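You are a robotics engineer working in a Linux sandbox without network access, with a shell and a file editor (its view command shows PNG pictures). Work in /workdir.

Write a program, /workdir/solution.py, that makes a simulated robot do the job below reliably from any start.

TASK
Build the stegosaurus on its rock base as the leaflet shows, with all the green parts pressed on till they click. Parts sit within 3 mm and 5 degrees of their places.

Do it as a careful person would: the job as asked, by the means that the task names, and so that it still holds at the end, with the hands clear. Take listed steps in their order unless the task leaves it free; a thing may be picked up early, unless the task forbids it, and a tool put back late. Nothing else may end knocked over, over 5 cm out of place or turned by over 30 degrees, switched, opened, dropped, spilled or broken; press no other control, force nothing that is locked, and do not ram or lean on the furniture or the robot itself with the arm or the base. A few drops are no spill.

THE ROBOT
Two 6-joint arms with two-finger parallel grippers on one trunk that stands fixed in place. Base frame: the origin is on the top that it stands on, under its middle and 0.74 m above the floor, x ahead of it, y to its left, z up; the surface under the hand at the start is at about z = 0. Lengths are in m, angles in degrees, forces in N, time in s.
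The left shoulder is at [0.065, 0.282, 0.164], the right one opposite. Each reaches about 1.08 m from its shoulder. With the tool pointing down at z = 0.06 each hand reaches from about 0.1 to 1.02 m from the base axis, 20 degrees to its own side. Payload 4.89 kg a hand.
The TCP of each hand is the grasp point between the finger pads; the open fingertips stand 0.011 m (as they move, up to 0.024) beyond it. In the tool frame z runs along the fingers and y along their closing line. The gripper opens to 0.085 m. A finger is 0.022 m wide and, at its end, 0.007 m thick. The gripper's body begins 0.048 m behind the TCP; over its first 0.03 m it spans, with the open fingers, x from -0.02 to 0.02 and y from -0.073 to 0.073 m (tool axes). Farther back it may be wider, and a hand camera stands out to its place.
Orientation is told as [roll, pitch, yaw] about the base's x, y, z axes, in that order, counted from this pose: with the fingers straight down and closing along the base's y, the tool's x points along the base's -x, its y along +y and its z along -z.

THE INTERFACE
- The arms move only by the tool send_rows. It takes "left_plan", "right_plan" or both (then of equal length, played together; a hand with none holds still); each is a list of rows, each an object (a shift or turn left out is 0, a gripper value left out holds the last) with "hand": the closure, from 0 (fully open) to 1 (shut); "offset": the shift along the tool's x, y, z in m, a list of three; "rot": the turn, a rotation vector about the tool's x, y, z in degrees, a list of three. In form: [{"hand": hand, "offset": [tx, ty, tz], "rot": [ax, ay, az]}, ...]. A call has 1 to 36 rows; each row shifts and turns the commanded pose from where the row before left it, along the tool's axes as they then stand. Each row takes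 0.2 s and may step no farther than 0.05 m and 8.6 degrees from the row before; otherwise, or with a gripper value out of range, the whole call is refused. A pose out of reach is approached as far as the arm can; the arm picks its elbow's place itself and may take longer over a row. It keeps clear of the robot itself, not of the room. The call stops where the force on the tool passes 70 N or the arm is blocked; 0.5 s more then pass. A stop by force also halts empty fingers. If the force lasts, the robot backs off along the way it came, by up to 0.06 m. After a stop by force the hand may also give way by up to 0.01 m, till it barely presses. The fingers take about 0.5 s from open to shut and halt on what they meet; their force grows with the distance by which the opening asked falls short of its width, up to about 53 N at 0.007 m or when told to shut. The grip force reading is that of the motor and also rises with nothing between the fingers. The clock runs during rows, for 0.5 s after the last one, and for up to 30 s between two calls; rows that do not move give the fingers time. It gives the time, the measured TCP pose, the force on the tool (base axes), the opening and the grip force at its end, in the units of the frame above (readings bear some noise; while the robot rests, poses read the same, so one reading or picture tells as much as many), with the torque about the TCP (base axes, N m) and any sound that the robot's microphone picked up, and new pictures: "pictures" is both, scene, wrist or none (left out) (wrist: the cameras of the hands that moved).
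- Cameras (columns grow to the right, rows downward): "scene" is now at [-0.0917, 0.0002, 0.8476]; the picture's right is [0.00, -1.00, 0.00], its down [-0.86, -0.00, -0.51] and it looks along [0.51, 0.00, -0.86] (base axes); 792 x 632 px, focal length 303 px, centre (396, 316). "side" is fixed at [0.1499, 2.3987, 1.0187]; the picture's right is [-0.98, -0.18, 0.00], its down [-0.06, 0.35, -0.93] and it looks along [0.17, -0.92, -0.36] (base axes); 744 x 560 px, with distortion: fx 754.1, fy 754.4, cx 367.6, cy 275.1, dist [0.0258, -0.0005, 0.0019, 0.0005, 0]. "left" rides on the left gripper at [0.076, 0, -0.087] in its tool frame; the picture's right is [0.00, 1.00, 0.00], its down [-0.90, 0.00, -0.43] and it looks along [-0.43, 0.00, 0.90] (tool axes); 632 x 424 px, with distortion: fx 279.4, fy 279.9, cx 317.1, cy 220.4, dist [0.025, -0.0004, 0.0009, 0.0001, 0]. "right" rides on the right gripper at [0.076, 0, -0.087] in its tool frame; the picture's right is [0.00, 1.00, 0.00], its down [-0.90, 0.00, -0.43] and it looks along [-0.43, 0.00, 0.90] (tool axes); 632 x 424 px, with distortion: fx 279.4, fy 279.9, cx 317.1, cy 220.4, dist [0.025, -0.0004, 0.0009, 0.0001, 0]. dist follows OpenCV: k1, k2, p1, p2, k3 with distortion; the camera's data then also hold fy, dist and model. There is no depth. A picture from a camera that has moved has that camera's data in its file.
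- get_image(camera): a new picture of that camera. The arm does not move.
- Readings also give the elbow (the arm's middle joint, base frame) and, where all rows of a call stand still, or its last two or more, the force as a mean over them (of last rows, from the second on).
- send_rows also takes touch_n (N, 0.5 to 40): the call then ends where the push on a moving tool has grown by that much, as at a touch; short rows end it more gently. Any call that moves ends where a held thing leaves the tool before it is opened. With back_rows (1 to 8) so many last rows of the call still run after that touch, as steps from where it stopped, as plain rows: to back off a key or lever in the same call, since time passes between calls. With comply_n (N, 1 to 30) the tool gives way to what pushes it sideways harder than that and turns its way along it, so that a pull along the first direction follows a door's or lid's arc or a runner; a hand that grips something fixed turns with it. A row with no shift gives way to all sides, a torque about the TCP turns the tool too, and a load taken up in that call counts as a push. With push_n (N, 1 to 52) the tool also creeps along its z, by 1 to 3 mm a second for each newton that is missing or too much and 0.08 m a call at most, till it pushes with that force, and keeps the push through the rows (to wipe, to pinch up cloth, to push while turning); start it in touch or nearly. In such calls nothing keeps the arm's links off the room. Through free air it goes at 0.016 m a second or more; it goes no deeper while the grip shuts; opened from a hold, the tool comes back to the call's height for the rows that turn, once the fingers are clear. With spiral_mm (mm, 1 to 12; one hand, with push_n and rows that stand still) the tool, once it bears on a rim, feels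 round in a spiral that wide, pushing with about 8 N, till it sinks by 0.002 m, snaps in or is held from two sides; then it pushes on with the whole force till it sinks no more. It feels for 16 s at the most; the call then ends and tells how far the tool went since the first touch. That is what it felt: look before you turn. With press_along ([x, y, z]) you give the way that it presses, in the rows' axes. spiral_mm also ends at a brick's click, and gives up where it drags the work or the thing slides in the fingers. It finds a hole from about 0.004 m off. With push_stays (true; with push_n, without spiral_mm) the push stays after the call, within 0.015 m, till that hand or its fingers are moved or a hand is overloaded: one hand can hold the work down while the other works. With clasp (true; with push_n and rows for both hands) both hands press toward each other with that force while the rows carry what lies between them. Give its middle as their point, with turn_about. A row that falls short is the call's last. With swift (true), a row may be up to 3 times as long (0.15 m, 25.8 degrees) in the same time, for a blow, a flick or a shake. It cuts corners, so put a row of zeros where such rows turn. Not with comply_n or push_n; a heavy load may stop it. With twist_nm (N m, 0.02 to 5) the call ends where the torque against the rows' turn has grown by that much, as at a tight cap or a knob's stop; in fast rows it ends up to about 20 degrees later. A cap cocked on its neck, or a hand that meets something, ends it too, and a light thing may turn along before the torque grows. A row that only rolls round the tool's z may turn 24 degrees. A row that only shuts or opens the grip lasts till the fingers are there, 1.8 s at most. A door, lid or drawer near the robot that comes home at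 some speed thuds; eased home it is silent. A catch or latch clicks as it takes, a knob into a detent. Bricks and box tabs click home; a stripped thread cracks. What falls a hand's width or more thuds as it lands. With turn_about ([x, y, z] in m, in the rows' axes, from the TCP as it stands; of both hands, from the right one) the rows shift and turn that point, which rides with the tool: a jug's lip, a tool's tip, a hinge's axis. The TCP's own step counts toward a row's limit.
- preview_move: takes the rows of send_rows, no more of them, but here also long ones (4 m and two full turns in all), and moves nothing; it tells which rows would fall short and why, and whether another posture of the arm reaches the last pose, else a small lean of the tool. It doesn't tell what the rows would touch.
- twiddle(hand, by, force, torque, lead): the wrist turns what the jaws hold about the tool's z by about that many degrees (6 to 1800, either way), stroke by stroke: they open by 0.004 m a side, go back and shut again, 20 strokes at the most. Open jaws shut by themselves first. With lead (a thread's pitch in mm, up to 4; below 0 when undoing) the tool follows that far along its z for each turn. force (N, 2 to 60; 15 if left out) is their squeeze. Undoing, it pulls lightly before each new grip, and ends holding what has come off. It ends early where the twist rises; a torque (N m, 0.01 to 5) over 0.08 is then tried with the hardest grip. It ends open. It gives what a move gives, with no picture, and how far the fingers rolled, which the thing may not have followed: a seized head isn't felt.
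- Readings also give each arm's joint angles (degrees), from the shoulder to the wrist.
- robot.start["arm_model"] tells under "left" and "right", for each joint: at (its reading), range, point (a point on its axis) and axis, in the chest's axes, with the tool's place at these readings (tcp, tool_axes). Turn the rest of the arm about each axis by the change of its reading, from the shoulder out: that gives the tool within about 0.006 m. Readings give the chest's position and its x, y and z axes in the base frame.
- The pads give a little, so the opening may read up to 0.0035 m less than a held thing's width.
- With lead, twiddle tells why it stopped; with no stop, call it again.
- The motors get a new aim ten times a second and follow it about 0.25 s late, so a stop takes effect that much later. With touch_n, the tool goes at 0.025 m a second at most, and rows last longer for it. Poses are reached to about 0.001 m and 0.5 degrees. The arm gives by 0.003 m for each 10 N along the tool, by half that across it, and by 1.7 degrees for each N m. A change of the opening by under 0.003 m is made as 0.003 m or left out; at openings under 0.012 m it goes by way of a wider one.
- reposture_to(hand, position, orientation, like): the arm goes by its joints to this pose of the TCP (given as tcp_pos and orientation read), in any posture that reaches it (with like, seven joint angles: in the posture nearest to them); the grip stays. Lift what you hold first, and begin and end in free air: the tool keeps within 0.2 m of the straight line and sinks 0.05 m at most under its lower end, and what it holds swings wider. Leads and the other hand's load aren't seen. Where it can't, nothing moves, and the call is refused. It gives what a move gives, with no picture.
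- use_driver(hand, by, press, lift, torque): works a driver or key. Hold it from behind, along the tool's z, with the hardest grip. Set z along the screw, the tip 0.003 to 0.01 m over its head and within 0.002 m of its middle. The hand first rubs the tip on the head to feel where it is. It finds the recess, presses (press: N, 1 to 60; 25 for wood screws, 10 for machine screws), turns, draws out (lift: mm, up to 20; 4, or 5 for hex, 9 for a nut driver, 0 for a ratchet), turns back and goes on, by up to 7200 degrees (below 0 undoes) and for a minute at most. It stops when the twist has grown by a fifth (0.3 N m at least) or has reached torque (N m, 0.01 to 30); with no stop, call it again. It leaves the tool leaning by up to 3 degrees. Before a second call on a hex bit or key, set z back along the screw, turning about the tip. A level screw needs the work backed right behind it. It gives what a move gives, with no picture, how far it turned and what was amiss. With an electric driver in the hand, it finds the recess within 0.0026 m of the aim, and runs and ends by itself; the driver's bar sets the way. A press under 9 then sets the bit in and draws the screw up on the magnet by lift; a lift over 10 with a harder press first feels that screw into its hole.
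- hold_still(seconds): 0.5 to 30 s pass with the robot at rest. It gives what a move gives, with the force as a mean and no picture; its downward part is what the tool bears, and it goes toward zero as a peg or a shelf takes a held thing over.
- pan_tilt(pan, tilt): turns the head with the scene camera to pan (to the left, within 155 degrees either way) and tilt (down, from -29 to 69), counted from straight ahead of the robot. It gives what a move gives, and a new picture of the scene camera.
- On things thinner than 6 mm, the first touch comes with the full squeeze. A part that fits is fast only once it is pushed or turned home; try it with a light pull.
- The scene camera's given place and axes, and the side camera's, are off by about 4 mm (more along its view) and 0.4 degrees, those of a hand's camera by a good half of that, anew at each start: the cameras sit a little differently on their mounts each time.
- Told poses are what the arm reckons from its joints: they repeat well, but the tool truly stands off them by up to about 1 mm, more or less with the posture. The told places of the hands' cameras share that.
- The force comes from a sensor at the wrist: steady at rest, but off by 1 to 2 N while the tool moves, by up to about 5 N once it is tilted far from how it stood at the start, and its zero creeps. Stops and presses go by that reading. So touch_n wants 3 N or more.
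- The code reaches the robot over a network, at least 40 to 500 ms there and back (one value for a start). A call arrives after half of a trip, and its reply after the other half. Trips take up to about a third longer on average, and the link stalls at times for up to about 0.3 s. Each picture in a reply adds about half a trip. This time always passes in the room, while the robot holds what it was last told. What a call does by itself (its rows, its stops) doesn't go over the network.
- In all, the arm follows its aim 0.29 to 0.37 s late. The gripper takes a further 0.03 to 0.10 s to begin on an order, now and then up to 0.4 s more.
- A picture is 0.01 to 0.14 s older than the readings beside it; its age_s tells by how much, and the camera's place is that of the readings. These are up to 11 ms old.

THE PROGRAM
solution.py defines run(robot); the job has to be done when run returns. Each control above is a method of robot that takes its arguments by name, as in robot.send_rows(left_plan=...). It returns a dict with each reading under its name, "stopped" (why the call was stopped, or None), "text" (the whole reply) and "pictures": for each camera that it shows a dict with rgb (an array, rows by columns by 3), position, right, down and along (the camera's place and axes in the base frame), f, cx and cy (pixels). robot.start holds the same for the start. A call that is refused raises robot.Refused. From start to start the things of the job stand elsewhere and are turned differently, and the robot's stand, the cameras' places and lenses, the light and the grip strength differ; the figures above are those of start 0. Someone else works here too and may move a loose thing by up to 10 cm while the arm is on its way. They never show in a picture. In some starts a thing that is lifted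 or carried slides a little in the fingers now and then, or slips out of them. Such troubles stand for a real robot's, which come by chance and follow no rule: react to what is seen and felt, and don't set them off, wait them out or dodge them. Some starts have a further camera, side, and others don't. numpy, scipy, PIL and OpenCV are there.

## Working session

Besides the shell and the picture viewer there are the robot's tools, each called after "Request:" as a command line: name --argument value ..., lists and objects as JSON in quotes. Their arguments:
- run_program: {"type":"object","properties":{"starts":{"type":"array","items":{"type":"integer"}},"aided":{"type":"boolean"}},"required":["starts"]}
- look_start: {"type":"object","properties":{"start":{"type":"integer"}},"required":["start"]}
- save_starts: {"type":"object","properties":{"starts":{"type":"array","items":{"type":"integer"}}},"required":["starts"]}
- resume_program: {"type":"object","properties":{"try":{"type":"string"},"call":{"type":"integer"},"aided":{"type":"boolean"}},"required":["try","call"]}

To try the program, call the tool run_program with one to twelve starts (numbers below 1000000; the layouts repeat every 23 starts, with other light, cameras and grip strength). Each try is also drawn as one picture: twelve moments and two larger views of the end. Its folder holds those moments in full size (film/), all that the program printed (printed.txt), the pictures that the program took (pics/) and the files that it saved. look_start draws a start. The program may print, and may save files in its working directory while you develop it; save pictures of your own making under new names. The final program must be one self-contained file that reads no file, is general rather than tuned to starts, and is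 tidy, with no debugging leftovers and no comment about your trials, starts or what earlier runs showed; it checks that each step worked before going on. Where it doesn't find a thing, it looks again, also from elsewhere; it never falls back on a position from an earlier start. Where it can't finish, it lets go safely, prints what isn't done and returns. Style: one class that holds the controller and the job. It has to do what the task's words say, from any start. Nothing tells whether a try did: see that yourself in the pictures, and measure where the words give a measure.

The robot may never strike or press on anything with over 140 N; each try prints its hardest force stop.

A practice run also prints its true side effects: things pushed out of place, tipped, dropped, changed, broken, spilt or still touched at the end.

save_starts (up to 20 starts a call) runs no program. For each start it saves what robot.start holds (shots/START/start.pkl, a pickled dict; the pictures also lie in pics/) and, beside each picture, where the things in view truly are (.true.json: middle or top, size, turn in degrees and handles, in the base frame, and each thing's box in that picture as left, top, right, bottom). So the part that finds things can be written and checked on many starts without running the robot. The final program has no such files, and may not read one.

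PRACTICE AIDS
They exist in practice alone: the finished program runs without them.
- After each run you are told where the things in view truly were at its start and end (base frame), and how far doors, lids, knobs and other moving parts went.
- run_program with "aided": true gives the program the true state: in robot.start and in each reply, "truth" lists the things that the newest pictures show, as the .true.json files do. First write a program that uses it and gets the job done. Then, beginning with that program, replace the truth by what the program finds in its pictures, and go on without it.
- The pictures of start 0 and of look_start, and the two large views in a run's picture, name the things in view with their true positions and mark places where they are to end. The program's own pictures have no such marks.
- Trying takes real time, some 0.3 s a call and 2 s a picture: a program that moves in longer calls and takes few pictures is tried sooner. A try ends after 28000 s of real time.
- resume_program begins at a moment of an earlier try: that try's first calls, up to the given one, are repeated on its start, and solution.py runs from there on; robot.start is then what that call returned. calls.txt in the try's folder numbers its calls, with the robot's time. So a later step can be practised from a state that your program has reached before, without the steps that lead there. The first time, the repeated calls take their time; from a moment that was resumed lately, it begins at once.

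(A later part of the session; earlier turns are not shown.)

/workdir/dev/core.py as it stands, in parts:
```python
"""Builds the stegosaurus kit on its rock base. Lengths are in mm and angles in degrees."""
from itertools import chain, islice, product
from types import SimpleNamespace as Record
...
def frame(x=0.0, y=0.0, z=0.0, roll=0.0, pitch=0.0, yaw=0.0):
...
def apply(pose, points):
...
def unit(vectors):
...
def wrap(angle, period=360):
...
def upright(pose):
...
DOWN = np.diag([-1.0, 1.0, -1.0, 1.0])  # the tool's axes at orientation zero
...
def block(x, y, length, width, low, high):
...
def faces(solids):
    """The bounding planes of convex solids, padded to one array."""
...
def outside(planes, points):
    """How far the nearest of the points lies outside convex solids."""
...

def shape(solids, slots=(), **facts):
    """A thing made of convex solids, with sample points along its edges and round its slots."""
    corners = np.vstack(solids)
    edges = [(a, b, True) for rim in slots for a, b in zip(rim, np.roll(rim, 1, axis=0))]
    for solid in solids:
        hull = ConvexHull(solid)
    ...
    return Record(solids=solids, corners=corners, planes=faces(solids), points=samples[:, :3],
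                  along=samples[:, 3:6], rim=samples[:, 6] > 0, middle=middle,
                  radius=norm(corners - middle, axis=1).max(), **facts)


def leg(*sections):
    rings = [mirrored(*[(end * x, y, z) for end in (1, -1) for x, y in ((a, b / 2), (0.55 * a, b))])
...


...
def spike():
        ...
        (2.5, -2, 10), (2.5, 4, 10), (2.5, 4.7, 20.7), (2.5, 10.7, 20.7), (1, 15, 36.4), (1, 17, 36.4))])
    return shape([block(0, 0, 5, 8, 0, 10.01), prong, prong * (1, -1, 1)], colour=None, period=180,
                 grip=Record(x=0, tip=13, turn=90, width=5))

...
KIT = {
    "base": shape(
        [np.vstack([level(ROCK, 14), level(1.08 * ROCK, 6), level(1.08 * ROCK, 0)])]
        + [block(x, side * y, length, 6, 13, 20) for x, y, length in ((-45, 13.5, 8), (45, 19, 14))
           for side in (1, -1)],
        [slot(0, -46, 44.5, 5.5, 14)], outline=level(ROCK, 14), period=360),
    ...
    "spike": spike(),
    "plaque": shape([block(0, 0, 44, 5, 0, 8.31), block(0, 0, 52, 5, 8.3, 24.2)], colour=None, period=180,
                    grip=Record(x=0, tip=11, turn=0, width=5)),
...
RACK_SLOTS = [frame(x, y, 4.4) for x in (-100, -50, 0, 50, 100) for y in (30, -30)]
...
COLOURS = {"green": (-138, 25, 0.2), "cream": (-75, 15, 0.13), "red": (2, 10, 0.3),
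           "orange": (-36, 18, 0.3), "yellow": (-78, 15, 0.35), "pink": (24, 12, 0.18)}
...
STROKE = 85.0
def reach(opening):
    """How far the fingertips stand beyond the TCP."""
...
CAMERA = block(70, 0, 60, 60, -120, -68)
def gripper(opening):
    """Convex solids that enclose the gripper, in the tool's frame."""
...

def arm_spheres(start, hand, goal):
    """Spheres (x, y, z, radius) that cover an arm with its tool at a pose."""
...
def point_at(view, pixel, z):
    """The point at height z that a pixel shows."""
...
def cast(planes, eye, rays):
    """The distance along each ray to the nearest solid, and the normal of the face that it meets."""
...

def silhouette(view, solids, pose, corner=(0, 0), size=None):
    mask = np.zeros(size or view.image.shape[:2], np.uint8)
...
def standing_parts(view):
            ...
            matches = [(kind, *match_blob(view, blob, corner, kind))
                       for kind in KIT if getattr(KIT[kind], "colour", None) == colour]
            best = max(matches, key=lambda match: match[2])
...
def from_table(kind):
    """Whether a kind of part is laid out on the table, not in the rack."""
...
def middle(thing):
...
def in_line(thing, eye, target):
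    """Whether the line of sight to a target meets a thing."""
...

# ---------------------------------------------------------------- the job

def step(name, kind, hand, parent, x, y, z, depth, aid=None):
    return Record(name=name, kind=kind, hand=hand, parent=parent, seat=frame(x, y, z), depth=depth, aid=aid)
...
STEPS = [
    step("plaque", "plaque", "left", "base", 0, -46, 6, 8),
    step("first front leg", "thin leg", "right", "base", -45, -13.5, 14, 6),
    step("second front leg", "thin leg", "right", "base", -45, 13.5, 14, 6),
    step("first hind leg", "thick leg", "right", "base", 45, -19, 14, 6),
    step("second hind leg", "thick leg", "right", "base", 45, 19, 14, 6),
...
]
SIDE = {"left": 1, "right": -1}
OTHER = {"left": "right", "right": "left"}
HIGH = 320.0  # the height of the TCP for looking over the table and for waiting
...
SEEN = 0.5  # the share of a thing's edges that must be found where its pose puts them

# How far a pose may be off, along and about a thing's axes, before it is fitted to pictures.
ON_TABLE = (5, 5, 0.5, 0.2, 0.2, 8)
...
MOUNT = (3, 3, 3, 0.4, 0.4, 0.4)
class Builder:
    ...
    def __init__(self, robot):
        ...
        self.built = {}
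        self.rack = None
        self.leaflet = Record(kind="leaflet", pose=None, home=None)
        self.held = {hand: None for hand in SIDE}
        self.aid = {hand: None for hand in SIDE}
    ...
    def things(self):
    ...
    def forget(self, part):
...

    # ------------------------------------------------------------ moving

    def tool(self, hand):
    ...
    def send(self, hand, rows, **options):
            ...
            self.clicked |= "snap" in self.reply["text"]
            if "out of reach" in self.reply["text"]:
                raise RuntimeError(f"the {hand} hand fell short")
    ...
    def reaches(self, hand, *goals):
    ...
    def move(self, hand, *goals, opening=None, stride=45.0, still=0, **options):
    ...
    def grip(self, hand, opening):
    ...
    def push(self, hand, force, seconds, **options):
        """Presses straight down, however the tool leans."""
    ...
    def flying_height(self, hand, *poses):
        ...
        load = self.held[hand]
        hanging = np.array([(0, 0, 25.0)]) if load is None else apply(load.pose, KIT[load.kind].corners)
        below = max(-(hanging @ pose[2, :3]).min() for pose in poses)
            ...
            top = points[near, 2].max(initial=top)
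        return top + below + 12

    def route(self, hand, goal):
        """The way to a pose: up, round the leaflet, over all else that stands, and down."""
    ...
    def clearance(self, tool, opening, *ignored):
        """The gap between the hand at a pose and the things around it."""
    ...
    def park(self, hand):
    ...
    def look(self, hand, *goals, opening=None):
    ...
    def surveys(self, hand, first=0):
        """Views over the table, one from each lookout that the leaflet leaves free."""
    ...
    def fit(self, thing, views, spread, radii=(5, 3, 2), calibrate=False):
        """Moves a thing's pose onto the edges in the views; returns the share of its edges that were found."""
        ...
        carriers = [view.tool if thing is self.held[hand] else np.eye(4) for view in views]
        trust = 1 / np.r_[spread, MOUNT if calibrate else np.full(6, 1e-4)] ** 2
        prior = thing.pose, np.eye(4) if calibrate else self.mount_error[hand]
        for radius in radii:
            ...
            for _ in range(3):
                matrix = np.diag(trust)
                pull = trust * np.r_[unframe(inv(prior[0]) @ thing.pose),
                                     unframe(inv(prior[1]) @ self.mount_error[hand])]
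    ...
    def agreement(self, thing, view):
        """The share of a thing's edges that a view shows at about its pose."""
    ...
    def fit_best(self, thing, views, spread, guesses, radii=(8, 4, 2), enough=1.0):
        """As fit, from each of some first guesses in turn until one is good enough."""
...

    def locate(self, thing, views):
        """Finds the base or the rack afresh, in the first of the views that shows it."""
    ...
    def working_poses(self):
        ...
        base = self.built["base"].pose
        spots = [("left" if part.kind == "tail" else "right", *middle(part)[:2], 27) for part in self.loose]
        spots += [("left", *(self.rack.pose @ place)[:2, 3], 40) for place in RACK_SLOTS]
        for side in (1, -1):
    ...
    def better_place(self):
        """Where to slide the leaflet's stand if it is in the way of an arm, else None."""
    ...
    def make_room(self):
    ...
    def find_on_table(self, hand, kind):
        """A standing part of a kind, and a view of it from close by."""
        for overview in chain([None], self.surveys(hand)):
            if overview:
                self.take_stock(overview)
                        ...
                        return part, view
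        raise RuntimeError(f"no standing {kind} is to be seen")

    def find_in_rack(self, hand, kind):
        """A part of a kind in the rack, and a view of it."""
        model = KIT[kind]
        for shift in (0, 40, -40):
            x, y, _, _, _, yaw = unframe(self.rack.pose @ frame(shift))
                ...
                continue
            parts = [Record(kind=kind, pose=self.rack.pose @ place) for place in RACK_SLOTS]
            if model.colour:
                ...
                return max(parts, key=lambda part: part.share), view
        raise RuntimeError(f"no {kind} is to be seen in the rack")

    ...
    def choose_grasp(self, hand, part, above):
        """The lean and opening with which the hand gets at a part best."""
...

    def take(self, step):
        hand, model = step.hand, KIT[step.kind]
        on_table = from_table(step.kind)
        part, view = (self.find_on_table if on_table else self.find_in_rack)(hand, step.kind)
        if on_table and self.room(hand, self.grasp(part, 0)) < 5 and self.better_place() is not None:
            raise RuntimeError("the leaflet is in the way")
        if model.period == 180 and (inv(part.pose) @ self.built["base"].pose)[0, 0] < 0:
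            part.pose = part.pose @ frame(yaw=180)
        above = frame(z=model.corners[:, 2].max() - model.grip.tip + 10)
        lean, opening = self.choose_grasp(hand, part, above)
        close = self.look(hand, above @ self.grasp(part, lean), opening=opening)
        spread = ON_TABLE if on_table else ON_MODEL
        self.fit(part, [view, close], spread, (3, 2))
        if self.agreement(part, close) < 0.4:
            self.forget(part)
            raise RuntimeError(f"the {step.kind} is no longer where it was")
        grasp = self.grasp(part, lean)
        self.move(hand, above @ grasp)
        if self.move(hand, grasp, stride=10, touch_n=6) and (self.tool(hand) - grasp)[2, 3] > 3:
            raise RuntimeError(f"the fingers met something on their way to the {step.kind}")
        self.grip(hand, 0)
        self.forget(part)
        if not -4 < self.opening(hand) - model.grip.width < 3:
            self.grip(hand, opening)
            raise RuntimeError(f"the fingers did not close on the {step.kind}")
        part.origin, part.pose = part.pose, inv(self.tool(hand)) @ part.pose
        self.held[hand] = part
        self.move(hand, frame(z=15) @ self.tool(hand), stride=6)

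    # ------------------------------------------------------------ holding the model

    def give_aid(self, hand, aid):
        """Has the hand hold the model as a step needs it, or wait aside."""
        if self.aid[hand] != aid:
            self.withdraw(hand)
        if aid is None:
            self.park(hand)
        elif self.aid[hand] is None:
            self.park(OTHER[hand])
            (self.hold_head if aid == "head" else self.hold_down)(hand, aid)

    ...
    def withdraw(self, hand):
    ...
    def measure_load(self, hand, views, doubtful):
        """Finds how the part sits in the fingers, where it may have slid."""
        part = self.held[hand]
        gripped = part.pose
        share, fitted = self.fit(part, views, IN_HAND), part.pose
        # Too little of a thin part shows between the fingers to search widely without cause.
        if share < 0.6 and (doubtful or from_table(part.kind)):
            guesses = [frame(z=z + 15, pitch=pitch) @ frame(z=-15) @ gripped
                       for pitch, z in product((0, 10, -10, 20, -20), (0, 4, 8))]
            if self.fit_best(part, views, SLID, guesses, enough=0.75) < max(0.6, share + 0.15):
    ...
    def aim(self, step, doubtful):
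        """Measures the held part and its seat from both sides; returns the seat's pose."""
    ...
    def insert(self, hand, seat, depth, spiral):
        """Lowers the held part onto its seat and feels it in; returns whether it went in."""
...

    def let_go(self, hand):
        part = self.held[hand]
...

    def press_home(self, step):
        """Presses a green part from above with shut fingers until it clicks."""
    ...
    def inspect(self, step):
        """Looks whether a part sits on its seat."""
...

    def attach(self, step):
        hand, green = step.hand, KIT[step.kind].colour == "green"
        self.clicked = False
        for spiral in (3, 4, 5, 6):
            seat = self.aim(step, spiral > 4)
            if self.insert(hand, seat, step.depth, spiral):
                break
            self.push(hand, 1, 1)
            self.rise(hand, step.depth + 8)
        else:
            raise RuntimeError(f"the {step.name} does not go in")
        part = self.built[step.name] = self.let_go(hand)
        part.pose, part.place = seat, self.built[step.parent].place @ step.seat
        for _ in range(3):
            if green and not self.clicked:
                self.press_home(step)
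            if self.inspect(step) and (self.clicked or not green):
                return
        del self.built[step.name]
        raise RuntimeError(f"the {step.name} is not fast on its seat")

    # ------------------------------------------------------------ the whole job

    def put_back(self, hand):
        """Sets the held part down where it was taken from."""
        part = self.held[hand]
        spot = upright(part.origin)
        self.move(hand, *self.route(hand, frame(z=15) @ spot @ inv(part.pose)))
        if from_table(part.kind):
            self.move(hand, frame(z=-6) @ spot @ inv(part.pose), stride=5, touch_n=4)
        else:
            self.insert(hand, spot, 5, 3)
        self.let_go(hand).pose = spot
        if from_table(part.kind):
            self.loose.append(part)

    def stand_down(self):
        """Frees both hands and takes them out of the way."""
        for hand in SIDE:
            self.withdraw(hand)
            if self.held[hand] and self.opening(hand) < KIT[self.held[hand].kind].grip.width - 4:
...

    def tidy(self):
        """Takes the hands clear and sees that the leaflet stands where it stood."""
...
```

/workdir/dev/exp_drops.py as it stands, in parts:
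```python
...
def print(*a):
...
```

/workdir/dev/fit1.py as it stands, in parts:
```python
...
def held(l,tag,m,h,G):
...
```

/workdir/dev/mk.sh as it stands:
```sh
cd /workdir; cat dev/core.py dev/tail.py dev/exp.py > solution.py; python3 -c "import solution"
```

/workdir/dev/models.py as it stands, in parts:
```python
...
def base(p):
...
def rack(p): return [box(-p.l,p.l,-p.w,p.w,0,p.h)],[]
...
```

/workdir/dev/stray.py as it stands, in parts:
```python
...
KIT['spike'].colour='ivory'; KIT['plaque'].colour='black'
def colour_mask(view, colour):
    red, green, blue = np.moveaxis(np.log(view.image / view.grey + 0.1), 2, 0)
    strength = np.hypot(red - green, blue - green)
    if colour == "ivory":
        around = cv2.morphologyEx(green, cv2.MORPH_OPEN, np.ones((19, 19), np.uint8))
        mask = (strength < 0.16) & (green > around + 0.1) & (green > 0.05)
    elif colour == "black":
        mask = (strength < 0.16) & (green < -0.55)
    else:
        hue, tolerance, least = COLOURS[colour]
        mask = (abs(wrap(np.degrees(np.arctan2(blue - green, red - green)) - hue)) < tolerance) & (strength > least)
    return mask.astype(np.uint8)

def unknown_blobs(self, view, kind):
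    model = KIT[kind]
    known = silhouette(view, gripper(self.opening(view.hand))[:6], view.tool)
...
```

View /tmp/m.png

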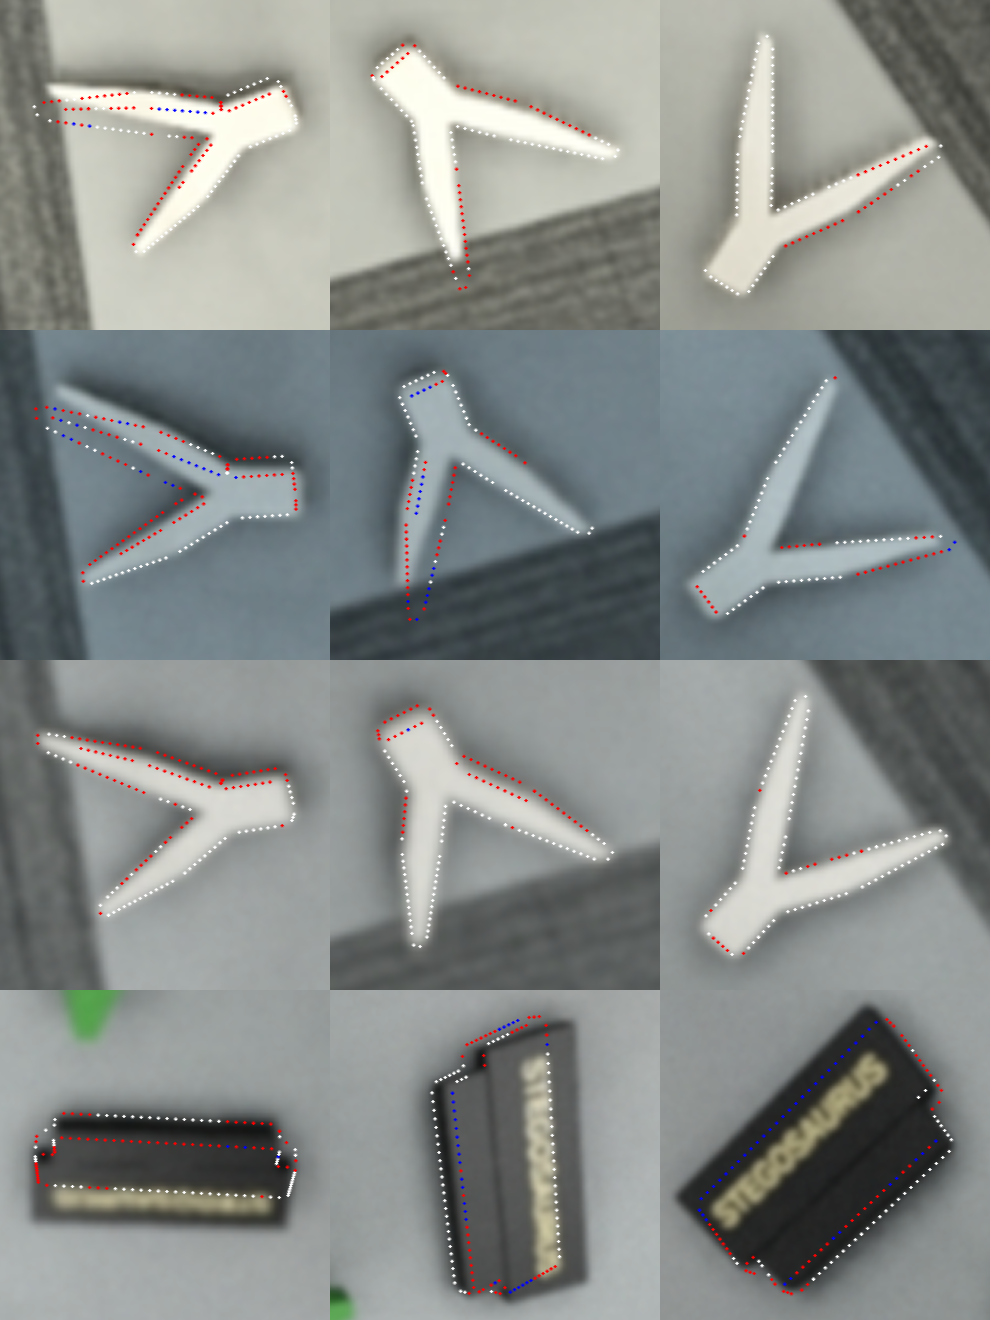

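```bash
cd /workdir && python3 - <<'E'
s=open('dev/core.py').read()
def rep(a,b,n=1):
    global s
    assert s.count(a)>=1,a
    assert n!=1 or s.count(a)==1,('many',a)
    s=s.replace(a,b)
def cut(a,b,new):
    global s
    i=s.index(a); j=s.index(b,i); s=s[:i]+new+s[j:]
rep('from itertools import','from functools import lru_cache\nfrom itertools import')
rep('''prong * (1, -1, 1)], colour=None,''','''prong * (1, -1, 1)], colour="ivory",''')
rep('''8.3, 24.2)], colour=None,''','''8.3, 24.2)], colour="black",''')
rep('''def shape(solids, slots=(), **facts):''','''def shape(solids, slots=(), colour=None, **facts):''')
rep('''rim=samples[:, 6] > 0, middle=middle,
''','''rim=samples[:, 6] > 0, middle=middle, colour=colour,
''')
rep('getattr(KIT[kind], "colour", None) == colour','KIT[kind].colour == colour')
rep('''def leg(*sections):''','''def gap_between(one, pose, other, other_pose):
    """The gap between two shapes; below zero where they meet."""
    into = inv(pose) @ other_pose
    return min(outside(one.planes, apply(into, np.vstack([other.corners, other.points[::5]]))),
               outside(other.planes, apply(inv(into), np.vstack([one.corners, one.points[::5]]))))


def leg(*sections):''')
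rep('''def arm_spheres(''','''@lru_cache(maxsize=None)
def hand_shape(opening):
    return shape(gripper(opening) + [CAMERA])


def arm_spheres(''')
cut('def colour_mask(','def silhouette(','''def colour_mask(view, colour):
    red, green, blue = np.moveaxis(np.log(view.image / view.grey + 0.1), 2, 0)
    strength = np.hypot(red - green, blue - green)
    if colour == "ivory":
        around = cv2.morphologyEx(green, cv2.MORPH_OPEN, np.ones((19, 19), np.uint8))
        mask = (strength < 0.16) & (green > around + 0.1) & (green > 0.05)
    elif colour == "black":
        mask = (strength < 0.16) & (green < -0.4)
    else:
        hue, tolerance, least = COLOURS[colour]
        mask = (abs(wrap(np.degrees(np.arctan2(blue - green, red - green)) - hue)) < tolerance) & (strength > least)
    return mask.astype(np.uint8)


''')
rep('''# ---------------------------------------------------------------- the job

def step(''','''# ---------------------------------------------------------------- parts that lie anyhow

def tangent_planes(view, contour):
    """Planes through the camera that touch a blob from all sides."""
    eye = view.camera[:3, 3]
    rays = unit(np.array([point_at(view, pixel, 0) for pixel in contour]) - eye)
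    axis = unit(rays.mean(0))
    ways = Rotation.from_rotvec(np.radians(np.arange(0, 360, 20))[:, None] * axis).apply(
        unit(np.cross(axis, (0, 1, 0))))
    normals = unit(ways - ((rays / (rays @ axis)[:, None]) @ ways.T).max(0)[:, None] * axis)
    return np.c_[normals, normals @ eye]


def poses_between(corners, planes):
    """Some unlike poses in which a shape touches all the planes best."""
    corners = corners[ConvexHull(corners).vertices]

    def rank(turns):
        room = planes[:, 3] - (planes[:, :3] @ turns.as_matrix() @ corners.T).max(2)
        shifts = room @ np.linalg.pinv(planes[:, :3]).T
        order = abs(room - shifts @ planes[:, :3].T).mean(1).argsort()
        return turns[order], shifts[order]

    chance = np.random.default_rng(0)
    turns = rank(Rotation.from_quat(chance.normal(size=(6000, 4))))[0]
    jitter = Rotation.from_rotvec(chance.normal(0, 0.08, (300, 3)))
    poses = []
    for _ in range(16):
        near, shifts = rank(jitter * turns[0])
        poses.append(frame(*shifts[0], *near[0].as_euler("xyz", degrees=True)))
        turns = turns[(turns * turns[0].inv()).magnitude() > 0.45]
    return poses


def rested(kind, pose):
    """The nearest pose in which a part rests on one of its faces, on the table, the rack or the base."""
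    model = KIT[kind]
    sides, centre = ConvexHull(model.corners).equations, model.points.mean(0)
    feet = centre - sides[:, :3] * (sides[:, :3] @ centre + sides[:, 3])[:, None]
    normals = sides[(feet @ sides[:, :3].T + sides[:, 3]).max(1) < 1e-6, :3] @ pose[:3, :3].T
    lowest = normals[normals[:, 2].argmin()]
    turn = np.eye(4)
    turn[:3, :3] = Rotation.from_rotvec(unit(np.cross(lowest, (0, 0, -1))) * np.arccos(min(-lowest[2], 1))).as_matrix()
    pivot = frame(*apply(pose, centre))
    pose = pivot @ turn @ inv(pivot) @ pose
    height = apply(pose, model.corners)[:, 2].min()
    return frame(z=min((0, 10.2, 14), key=lambda floor: abs(floor - height)) - height) @ pose


def pinches(part):
    """(merit, tool pose, width) for the ways to pinch a part between opposite faces."""
    model, far = KIT[part.kind], 1e5
    floor = max(apply(part.pose, model.corners)[:, 2].min(), 0)
    pitch = max(1, model.radius / 30)
    span = np.arange(-model.radius, model.radius, pitch)
    grid = np.stack(np.meshgrid(span, [0], span), -1).reshape(-1, 3)
    normals = model.planes[..., :3].reshape(-1, 3)
    normals = np.unique((normals * np.sign(normals @ (1, 0.3, 0.07))[:, None]).round(3), axis=0) @ part.pose[:3, :3].T
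    for normal in unit(normals[abs(normals[:, 2]) < 0.7]):
        across = unit(np.cross(normal, (0, 0, -1)))
        axes = frame(*middle(part))
        axes[:3, :3] = np.c_[across, normal, np.cross(across, normal)]
        into = inv(part.pose) @ axes
        front, back = (far - cast(model.planes, apply(into, eye), unit(grid - eye) @ into[:3, :3].T)[0]
                       for eye in ((0, far, 0), (0, -far, 0)))
        solid = np.isfinite(front + back)
        cells, front, back = grid[solid], front[solid], back[solid]
        for lean in (0, 20, -20, 45, -45):
            leaning = axes @ frame(pitch=lean)
            x, _, z = apply(frame(pitch=-lean), cells).T
            for shift in np.arange(x.min() - 7, x.max() + 7, 2 * pitch) if leaning[2, 2] < -0.65 else ():
                between = abs(x - shift) < 12
                for depth in pinch_depths(leaning, shift, z[between], front[between], back[between], floor):
                    covered = between & (z < depth + 1)
                    high, low = front[covered].max(), back[covered].max()
                    touched = (abs(x - shift) < 10) & (z < depth - 0.5) & (front + back > high + low - 0.6)
                    area = touched.sum() * pitch ** 2
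                    if area >= 4 and high + low < 72:
                        merit = min(area, 40) / 10 - abs(cells[touched, 0].mean()) / 15 - 10 * (1 + leaning[2, 2])
                        tool = leaning @ frame(shift, (high - low) / 2, depth - reach(high + low))
                        yield from ((merit, tool @ frame(yaw=flip), round(high + low)) for flip in (0, 180))


def pinch_depths(axes, shift, z, front, back, floor):
    """How far along their axis the fingertips may go past a part: down to the floor, and less."""
    half = (front.max() + back.max()) / 2 + 12
    tips = apply(axes, block(shift, (front.max() - back.max()) / 2, 22, 2 * half, 0, 0))
    deepest = min((tips[:, 2].min() - floor - 1) / -axes[2, 2], z.min() + 30)
    return [depth for depth in deepest - np.array([0, 5, 12]) if depth > z.min() + 2]


def can_stand(tool, width):
    """Whether a part can be stood on the table with the tool at this pose relative to it."""
    return tool[2, 2] < -0.64 and apply(tool, hand_shape(width + 8).corners)[:, 2].min() > -1


# ---------------------------------------------------------------- the job

def step(''')
rep('''SIDE = {"left": 1, "right": -1}
''','''HAND = {each.kind: each.hand for each in STEPS}
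SIDE = {"left": 1, "right": -1}
''')
cut('# How far a pose may be off','MOUNT = ','''# How far a pose may be off, along and about the axes of the table or the tool, before it is fitted to pictures.
ON_TABLE = (5, 5, 0.5, 0.2, 0.2, 8)
ON_MODEL = (1.5, 1.5, 0.8, 0.3, 0.3, 1.5)
IN_HAND = (1.5, 1.5, 0.5, 1.5, 1.5, 2)
SLID = (4, 1, 4, 2, 8, 3)
ROUGH = (6, 6, 4, 0.4, 0.4, 8)
RESTING = (5, 5, 0.1, 0.1, 0.1, 12)
ANYHOW = (4, 4, 4, 12, 12, 12)
''')
rep('''        self.rack = None
''','''        self.rack = None
        self.stray = None
''')
rep('''            if "out of reach" in self.reply["text"]:''','''            part = self.held[hand]
            if part is not None and ("left the tool" in self.reply["text"] or self.opening(hand) < 1.5):
                self.lose(hand)
                raise RuntimeError(f"the {part.kind} slipped out of the fingers")
            if "out of reach" in self.reply["text"]:''')
rep('''    # ------------------------------------------------------------ moving
''','''    def lose(self, hand):
        """Notes that the hand's part is now astray, somewhere below the hand."""
        self.stray, self.held[hand] = self.held[hand], None
        self.stray.pose = self.tool(hand) @ self.stray.pose

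    # ------------------------------------------------------------ moving
''')
rep('''        hanging = np.array([(0, 0, 25.0)]) if load''','''        hanging = np.array([(0, 60, 25), (0, -60, 25)]) if load''')
rep('''        return top + below + 12
''','''        return top + below + 15
''')
# fit: prior in the carrier's axes
rep('''        trust = 1 / np.r_[spread, MOUNT if calibrate else np.full(6, 1e-4)] ** 2
''','''        axes = np.eye(12)
        axes[:6, :6] = np.kron(np.eye(2), thing.pose[:3, :3])
        trust = axes.T @ np.diag(1 / np.r_[spread, MOUNT if calibrate else np.full(6, 1e-4)] ** 2) @ axes
''')
rep('''                matrix = np.diag(trust)
                pull = trust * np.r_[''','''                matrix = trust
                pull = trust @ np.r_[''')
rep('''    def locate(self, thing, views):''','''    def take_rack_stock(self, view):
        """Notes which parts stand in the rack's slots."""
        self.loose = [thing for thing in self.loose if from_table(thing.kind)]
        masks = {kind: colour_mask(view, KIT[kind].colour) for kind in HAND if not from_table(kind)}
        found = []
        for place in RACK_SLOTS:
            parts = [Record(kind=kind, pose=self.rack.pose @ place, share=0, range=0) for kind in masks]
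            for part in parts:
                drawn = silhouette(view, KIT[part.kind].solids, part.pose)
                if part.kind == "spike" or masks[part.kind][drawn].sum() > 0.4 * drawn.sum():
                    part.share = self.fit(part, [view], (0.5, 0.5, 0.3, 1, 1, 1), (3, 2))
            found.append(max(parts, key=lambda part: part.share))
        self.loose += [part for part in found if part.share > SEEN]

    def locate(self, thing, views):''')
cut('''            parts = [Record(kind=kind, pose=self.rack.pose @ place) for place in RACK_SLOTS]''','''        raise RuntimeError(f"no {kind} is to be seen in the rack")''','''            self.take_rack_stock(view)
            parts = [part for part in self.loose if part.kind == kind]
            if parts:
                return max(parts, key=lambda part: part.share), view
        self.stray = Record(kind=kind, pose=self.rack.pose)
''')
rep('''        """A part of a kind in the rack, and a view of it."""
        model = KIT[kind]
''','''        """A part of a kind in the rack, and a view of it."""
''')
rep('''        """A standing part of a kind, and a view of it from close by."""
''','''        """A standing part of a kind, and a view of it from close by."""
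        last_seen = [thing for thing in self.loose if thing.kind == kind]
''')
rep('''        raise RuntimeError(f"no standing {kind} is to be seen")''','''        self.stray = Record(kind=kind, pose=(last_seen + [self.built["base"]])[0].pose)
        raise RuntimeError(f"no standing {kind} is to be seen")''')
rep('''        spots = [("left" if part.kind == "tail" else "right", *middle(part)[:2], 27) for part in self.loose]
''','''        spots = [(HAND[part.kind], *middle(part)[:2], 27) for part in self.loose]
''')
cut('''    def take(self, step):''','''    # ------------------------------------------------------------ holding the model''','''    def take(self, step):
        hand, model = step.hand, KIT[step.kind]
        on_table = from_table(step.kind)
        if self.stray:
            part, view = self.stray, self.stray.view
        else:
            part, view = (self.find_on_table if on_table else self.find_in_rack)(hand, step.kind)
            if on_table and self.room(hand, self.grasp(part, 0)) < 5 and self.better_place() is not None:
                raise RuntimeError("the leaflet is in the way")
        if model.period == 180 and (inv(part.pose) @ self.built["base"].pose)[0, 0] < 0:
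            part.pose = part.pose @ frame(yaw=180)
        above = frame(z=model.corners[:, 2].max() - model.grip.tip + 10)
        lean, opening = self.choose_grasp(hand, part, above)
        goal = above @ self.grasp(part, lean)
        close = self.look(hand, *(self.route(hand, goal) if self.stray else [goal]), opening=opening)
        self.fit(part, [view, close], ON_TABLE if on_table else ON_MODEL, (3, 2))
        if self.agreement(part, close) < 0.4:
            self.forget(part)
            raise RuntimeError(f"the {step.kind} is no longer where it was")
        grasp = self.grasp(part, lean)
        self.move(hand, above @ grasp)
        self.pick_up(hand, part, grasp, model.grip.width)

    def close_on(self, hand, kind, grasp, width):
        """Feels forward to a grasp and shuts the fingers on a part."""
        start, opening = self.tool(hand), self.opening(hand)
        if not self.move(hand, grasp, stride=10, touch_n=6) or norm((self.tool(hand) - grasp)[:3, 3]) < 3:
            self.grip(hand, 0)
            if -4 < self.opening(hand) - width < 3:
                return
            self.grip(hand, opening)
        self.move(hand, start, stride=10)
        raise RuntimeError(f"the fingers did not get hold of the {kind}")

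    def pick_up(self, hand, part, grasp, width):
        self.close_on(hand, part.kind, grasp, width)
        self.forget(part)
        part.pose = inv(self.tool(hand)) @ part.pose
        self.held[hand], self.stray = part, None
        self.move(hand, frame(z=15) @ self.tool(hand), stride=6)

    # ------------------------------------------------------------ a part that went astray

    def unknown_blobs(self, view, kind):
        """(place, contour) of the patches of a kind's colour that no known thing accounts for."""
        model = KIT[kind]
        known = silhouette(view, gripper(self.opening(view.hand))[:-1], view.tool)
        for thing in self.things():
            other = KIT[thing.kind]
            if other.colour == model.colour and apply(inv(view.camera) @ thing.pose, other.corners)[:, 2].min() > 20:
                known |= silhouette(view, other.solids, thing.pose)
        mask = colour_mask(view, model.colour) & (1 - cv2.dilate(known.astype(np.uint8), np.ones((7, 7), np.uint8)))
        for operation, size in ((cv2.MORPH_OPEN, 3), (cv2.MORPH_CLOSE, 9)):
            mask = cv2.morphologyEx(mask, operation, np.ones((size, size), np.uint8))
        for contour in cv2.findContours(mask, cv2.RETR_EXTERNAL, cv2.CHAIN_APPROX_SIMPLE)[0]:
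            centre, radius = cv2.minEnclosingCircle(contour)
            spot = point_at(view, np.array(centre), 12)
            scale = apply(inv(view.camera), spot)[2] / view.focal[0]
            if (0.25 < radius * scale / model.radius < 2 and cv2.contourArea(contour) * scale ** 2 > 25
                    and 200 < spot[0] < 700 and -300 < SIDE[view.hand] * spot[1] < 650
                    and not in_line(self.leaflet, view.camera[:3, 3], spot)):
                yield spot, contour[:, 0].astype(float)

    def views_round(self, hand, spot):
        """Three views of a spot from all round, from as low as the hand and the arm can go."""
        for z in range(100, 301, 40):
            goals = [frame(max(spot[0], 310), spot[1], z, yaw=SIDE[hand] * yaw) @ DOWN for yaw in range(90, -131, -55)]
            if all(self.clearance(goal, STROKE) > 12 and self.room(hand, goal) > 5 for goal in goals):
                break
        return [self.look(hand, *self.route(hand, goal), opening=STROKE) for goal in goals[::2]]

    def fit_stray(self, views, spot):
        """Finds how the stray part lies near a spot; returns the share of its edges that were found."""
        part, model = self.stray, KIT[self.stray.kind]
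        planes, guesses = [], [part.pose]
        for view in views:
            blobs = [(norm((place - spot)[:2]), contour) for place, contour in self.unknown_blobs(view, part.kind)]
            distance, contour = min(blobs, key=lambda blob: blob[0], default=(np.inf, None))
            if distance < 45:
                planes.append(tangent_planes(view, contour))
        if len(planes) > 1:
            guesses += poses_between(model.corners, np.vstack(planes))
            if not from_table(part.kind):
                guesses += poses_between(model.corners[model.corners[:, 2] > 8], np.vstack(planes))
        free, pose = self.fit_best(part, views, ANYHOW, guesses, (6, 4, 2), 0.85), part.pose
        resting = self.fit_best(part, views, RESTING, [rested(part.kind, each) for each in [pose] + guesses],
                                (6, 4, 2), min(free, 0.85))
        if resting > free - 0.06 or apply(pose, model.corners)[:, 2].min() < -4:
            return resting
        part.pose = pose
        return free

    def find_stray(self, hand):
        """Looks for the stray part where it was last, then wherever its colour shows."""
        pose, last = self.stray.pose, middle(self.stray)
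        spots, tried, overviews = [last], [], self.surveys(hand)
        while len(tried) < 8:
            spots = [spot for spot in spots if all(norm((spot - other)[:2]) > 25 for other in tried)]
            if spots:
                tried.append(min(spots, key=lambda spot: norm((spot - last)[:2])))
                views = self.views_round(hand, tried[-1])
                if self.fit_stray(views, tried[-1]) > SEEN:
                    self.stray.view = max(views, key=lambda view: self.agreement(self.stray, view))
                    return
                self.stray.pose = pose
            else:
                views = list(islice(overviews, 1))
                if not views:
                    break
            spots += [spot for view in views for spot, _ in self.unknown_blobs(view, self.stray.kind)]
        kind, self.stray = self.stray.kind, None
        raise RuntimeError(f"the stray {kind} is not to be seen")

    def is_clear(self, model, pose, gap, *more):
        """Whether a shape at a pose keeps a gap to the things around it."""
        near = sorted((norm(middle(thing) - apply(pose, model.middle)) - KIT[thing.kind].radius, index, thing)
                      for index, thing in enumerate([*self.things(), self.leaflet, *more]))
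        return all(gap_between(model, pose, KIT[thing.kind], thing.pose) > gap
                   for distance, _, thing in near if distance < model.radius + gap)

    def taking_grips(self, kind, tool, width):
        """The grasps, relative to a part, with which the other hand can take it from a tool that holds it."""
        grasps = (frame(z=rise) @ self.grasp(Record(kind=kind, pose=np.eye(4)), lean) @ frame(yaw=flip)
                  for rise, lean, flip in product((0, 5), (0, 20, -20, 35, -35), (0, 180)))
        taker, giver = hand_shape(KIT[kind].grip.width + 10), hand_shape(width + 8)
        return (grasp for grasp in grasps
                if grasp[:3, 2] @ tool[:3, 2] > -0.45 and gap_between(taker, grasp, giver, tool) > 1.5)

    def choose_pinch(self, hand, part):
        """A pinch from which the part can be stood up, else one to hand it over, else any that moves it."""
        options = sorted(pinches(part), key=lambda option: -option[0])
        for suits in (can_stand, lambda *hold: next(self.taking_grips(part.kind, *hold), None) is not None, None):
            for _, tool, width in options:
                opened, model = tool @ frame(z=reach(width) - reach(width + 8)), hand_shape(width + 8)
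                if (apply(opened, model.corners)[:, 2].min() > -0.5
                        and (suits is None or suits(inv(part.pose) @ tool, width))
                        and self.is_clear(model, opened, 0, part) and self.room(hand, tool) > 3
                        and self.reaches(hand, *self.route(hand, tool @ frame(z=-50)), tool)):
                    return tool, width
        raise RuntimeError(f"the fingers cannot get at the {part.kind}")

    def hand_over(self, giver, grasps):
        """Passes the held part to the other hand, the two tools leaning towards each other."""
        taker, part = OTHER[giver], self.held[giver]
        width, hold = KIT[part.kind].grip.width, inv(part.pose)
        for (x, swivel), grasp in product(((560, 0), (560, 30), (560, -30), (480, 0), (620, 0)), grasps):
            up, left = -unit(hold[:3, 2] + grasp[:3, 2]), SIDE[giver] * unit(grasp[:3, 2] - hold[:3, 2])
            axes = frame(*KIT[part.kind].middle)
            axes[:3, :3] = np.c_[np.cross(left, up), left, up]
            place = frame(x, 0, 215, yaw=swivel) @ inv(axes)
            goals = {giver: place @ hold, taker: place @ grasp}
            if all(self.room(hand, goal) > 5 and self.is_clear(hand_shape(width + 10), goal, 8)
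                   and self.reaches(hand, *self.route(hand, goal @ frame(z=-70)), goal) for hand, goal in goals.items()):
                break
        else:
            raise RuntimeError(f"the hands cannot meet to pass the {part.kind}")
        self.move(giver, *self.route(giver, goals[giver]))
        pose = self.tool(giver) @ part.pose
        self.move(taker, *self.route(taker, pose @ grasp @ frame(z=-70)), opening=width + 10)
        self.close_on(taker, part.kind, pose @ grasp, width)
        part.pose = inv(self.tool(taker)) @ self.tool(giver) @ part.pose
        self.held[giver], self.held[taker] = None, part
        self.grip(giver, self.opening(giver) + 8)
        self.move(giver, self.tool(giver) @ frame(z=-70), stride=12)
        self.park(giver)

    def free_spots(self):
        """Places on the table, the roomiest first."""
        spots = np.array(list(product(range(350, 621, 30), range(-420, 421, 30))))
        free = np.full(len(spots), 100.0)
        for thing in self.things() + [self.leaflet]:
            sides = ConvexHull(apply(thing.pose, KIT[thing.kind].corners)[:, :2]).equations
            free = np.minimum(free, (spots @ sides[:, :2].T + sides[:, 2]).max(1))
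        return spots[np.argsort(0.1 * abs(spots - (480, 0)).sum(1) - free)]

    def set_down(self, hand):
        """Puts the held part on a free spot of the table, upright if the grip allows it."""
        part, width = self.held[hand], round(self.opening(hand))
        model = KIT[part.kind]
        stance = np.eye(4) if can_stand(inv(part.pose), width) else DOWN @ part.pose
        stance = frame(*-apply(stance, model.middle)[:2], -apply(stance, model.corners)[:, 2].min()) @ stance
        for (x, y), yaw in product(self.free_spots(), (90, -90, 0, 180)):
            place = frame(x, y, yaw=yaw) @ stance
            goal = place @ inv(part.pose)
            if (self.is_clear(model, place, 15) and self.is_clear(hand_shape(width + 10), goal, 10)
                    and self.room(hand, goal) > 5 and self.room(HAND[part.kind], frame(x, y, 30) @ DOWN) > 5
                    and self.reaches(hand, *self.route(hand, frame(z=20) @ goal), frame(z=-12) @ goal)):
                break
        else:
            raise RuntimeError(f"there is no free spot for the {part.kind}")
        self.move(hand, *self.route(hand, frame(z=20) @ goal))
        self.move(hand, frame(z=-12) @ goal, stride=3, touch_n=4)
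        self.push(hand, 1, 1.4)
        self.lose(hand)
        self.grip(hand, width + 10)
        self.move(hand, self.tool(hand) @ frame(z=-45), stride=12)

    def stand_up(self, hand):
        """Sees to it that the stray part stands upright where the hand can take it."""
        self.park(OTHER[hand])
        for _ in range(5):
            self.find_stray(hand)
            part = self.stray
            if part.pose[2, 2] > 0.998 and self.is_clear(
                    hand_shape(KIT[part.kind].grip.width + 9), self.grasp(part, 0), 0.5):
                part.pose = upright(part.pose)
                return
            tool, width = self.choose_pinch(hand, part)
            self.move(hand, *self.route(hand, tool @ frame(z=-50)), opening=width + 8)
            self.pick_up(hand, part, tool, width)
            hold = inv(part.pose)
            grasps = [] if can_stand(hold, width) else list(self.taking_grips(part.kind, hold, width))
            if grasps:
                self.hand_over(hand, grasps)
            self.set_down(OTHER[hand] if grasps else hand)
            self.park(OTHER[hand])
        raise RuntimeError(f"the {self.stray.kind} will not stand")

''')
rep('''            guesses = [frame(z=z + 15, pitch=pitch) @ frame(z=-15) @ gripped
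                       for pitch, z in product((0, 10, -10, 20, -20), (0, 4, 8))]''','''            guesses = [frame(x, 0, z + 15, pitch=pitch) @ frame(z=-15) @ gripped
                       for pitch, x, z in product((0, 12, -12, 24, -24), (0, 6, -6), (0, 6, -4, 12))]''')
cut('''    def let_go(self, hand):''','''    def press_home(''','')
cut('''    def attach(self, step):''','''    def tidy(self):''','''    def attach(self, step):
        hand, model = step.hand, KIT[step.kind]
        part, green = self.held[hand], model.colour == "green"
        self.clicked = False
        for spiral in (3, 5):
            seat = self.aim(step, spiral > 3)
            fitted = self.insert(hand, seat, step.depth, spiral)
            self.push(hand, 1, 1.4)
            if fitted:
                break
            self.rise(hand, step.depth + 8)
        else:
            raise RuntimeError(f"the {step.name} does not go in")
        self.held[hand], self.built[step.name] = None, part
        part.pose, part.place = seat, self.built[step.parent].place @ step.seat
        self.grip(hand, model.grip.width + 9)
        for _ in range(3):
            if green and not self.clicked:
                self.press_home(step)
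            if self.inspect(step) and (self.clicked or not green):
                return
        raise RuntimeError(f"the {step.name} is not fast on its seat")

    # ------------------------------------------------------------ the whole job

    def stand_down(self):
        """Frees both hands and takes them out of the way."""
        for hand in sorted(SIDE, key=lambda hand: self.held[hand] is not None):
            self.withdraw(hand)
            self.rise(hand, 20)
            if self.held[hand]:
                self.set_down(hand)
            self.park(hand)

    def do(self, step):
        for attempt in range(7):
            try:
                if attempt:
                    self.stand_down()
                    self.make_room()
                if self.stray:
                    self.stand_up(step.hand)
                self.withdraw(step.hand)
                self.give_aid(OTHER[step.hand], step.aid)
                self.take(step)
                return self.attach(step)
            except RuntimeError as trouble:
                print(f"{step.name}, attempt {attempt + 1}: {trouble}")
                self.stray = self.built.pop(step.name, self.stray)
        raise RuntimeError(f"the {step.name} could not be fitted")

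''')
open('dev/core.py','w').write(s)
E
python3 -c "import sys; sys.path.insert(0,'dev'); import core"; wc -l dev/core.py; awk 'length>120{print FILENAME": "FNR}' dev/core.py
```

```text
1533 dev/core.py
dev/core.py: 1247
```

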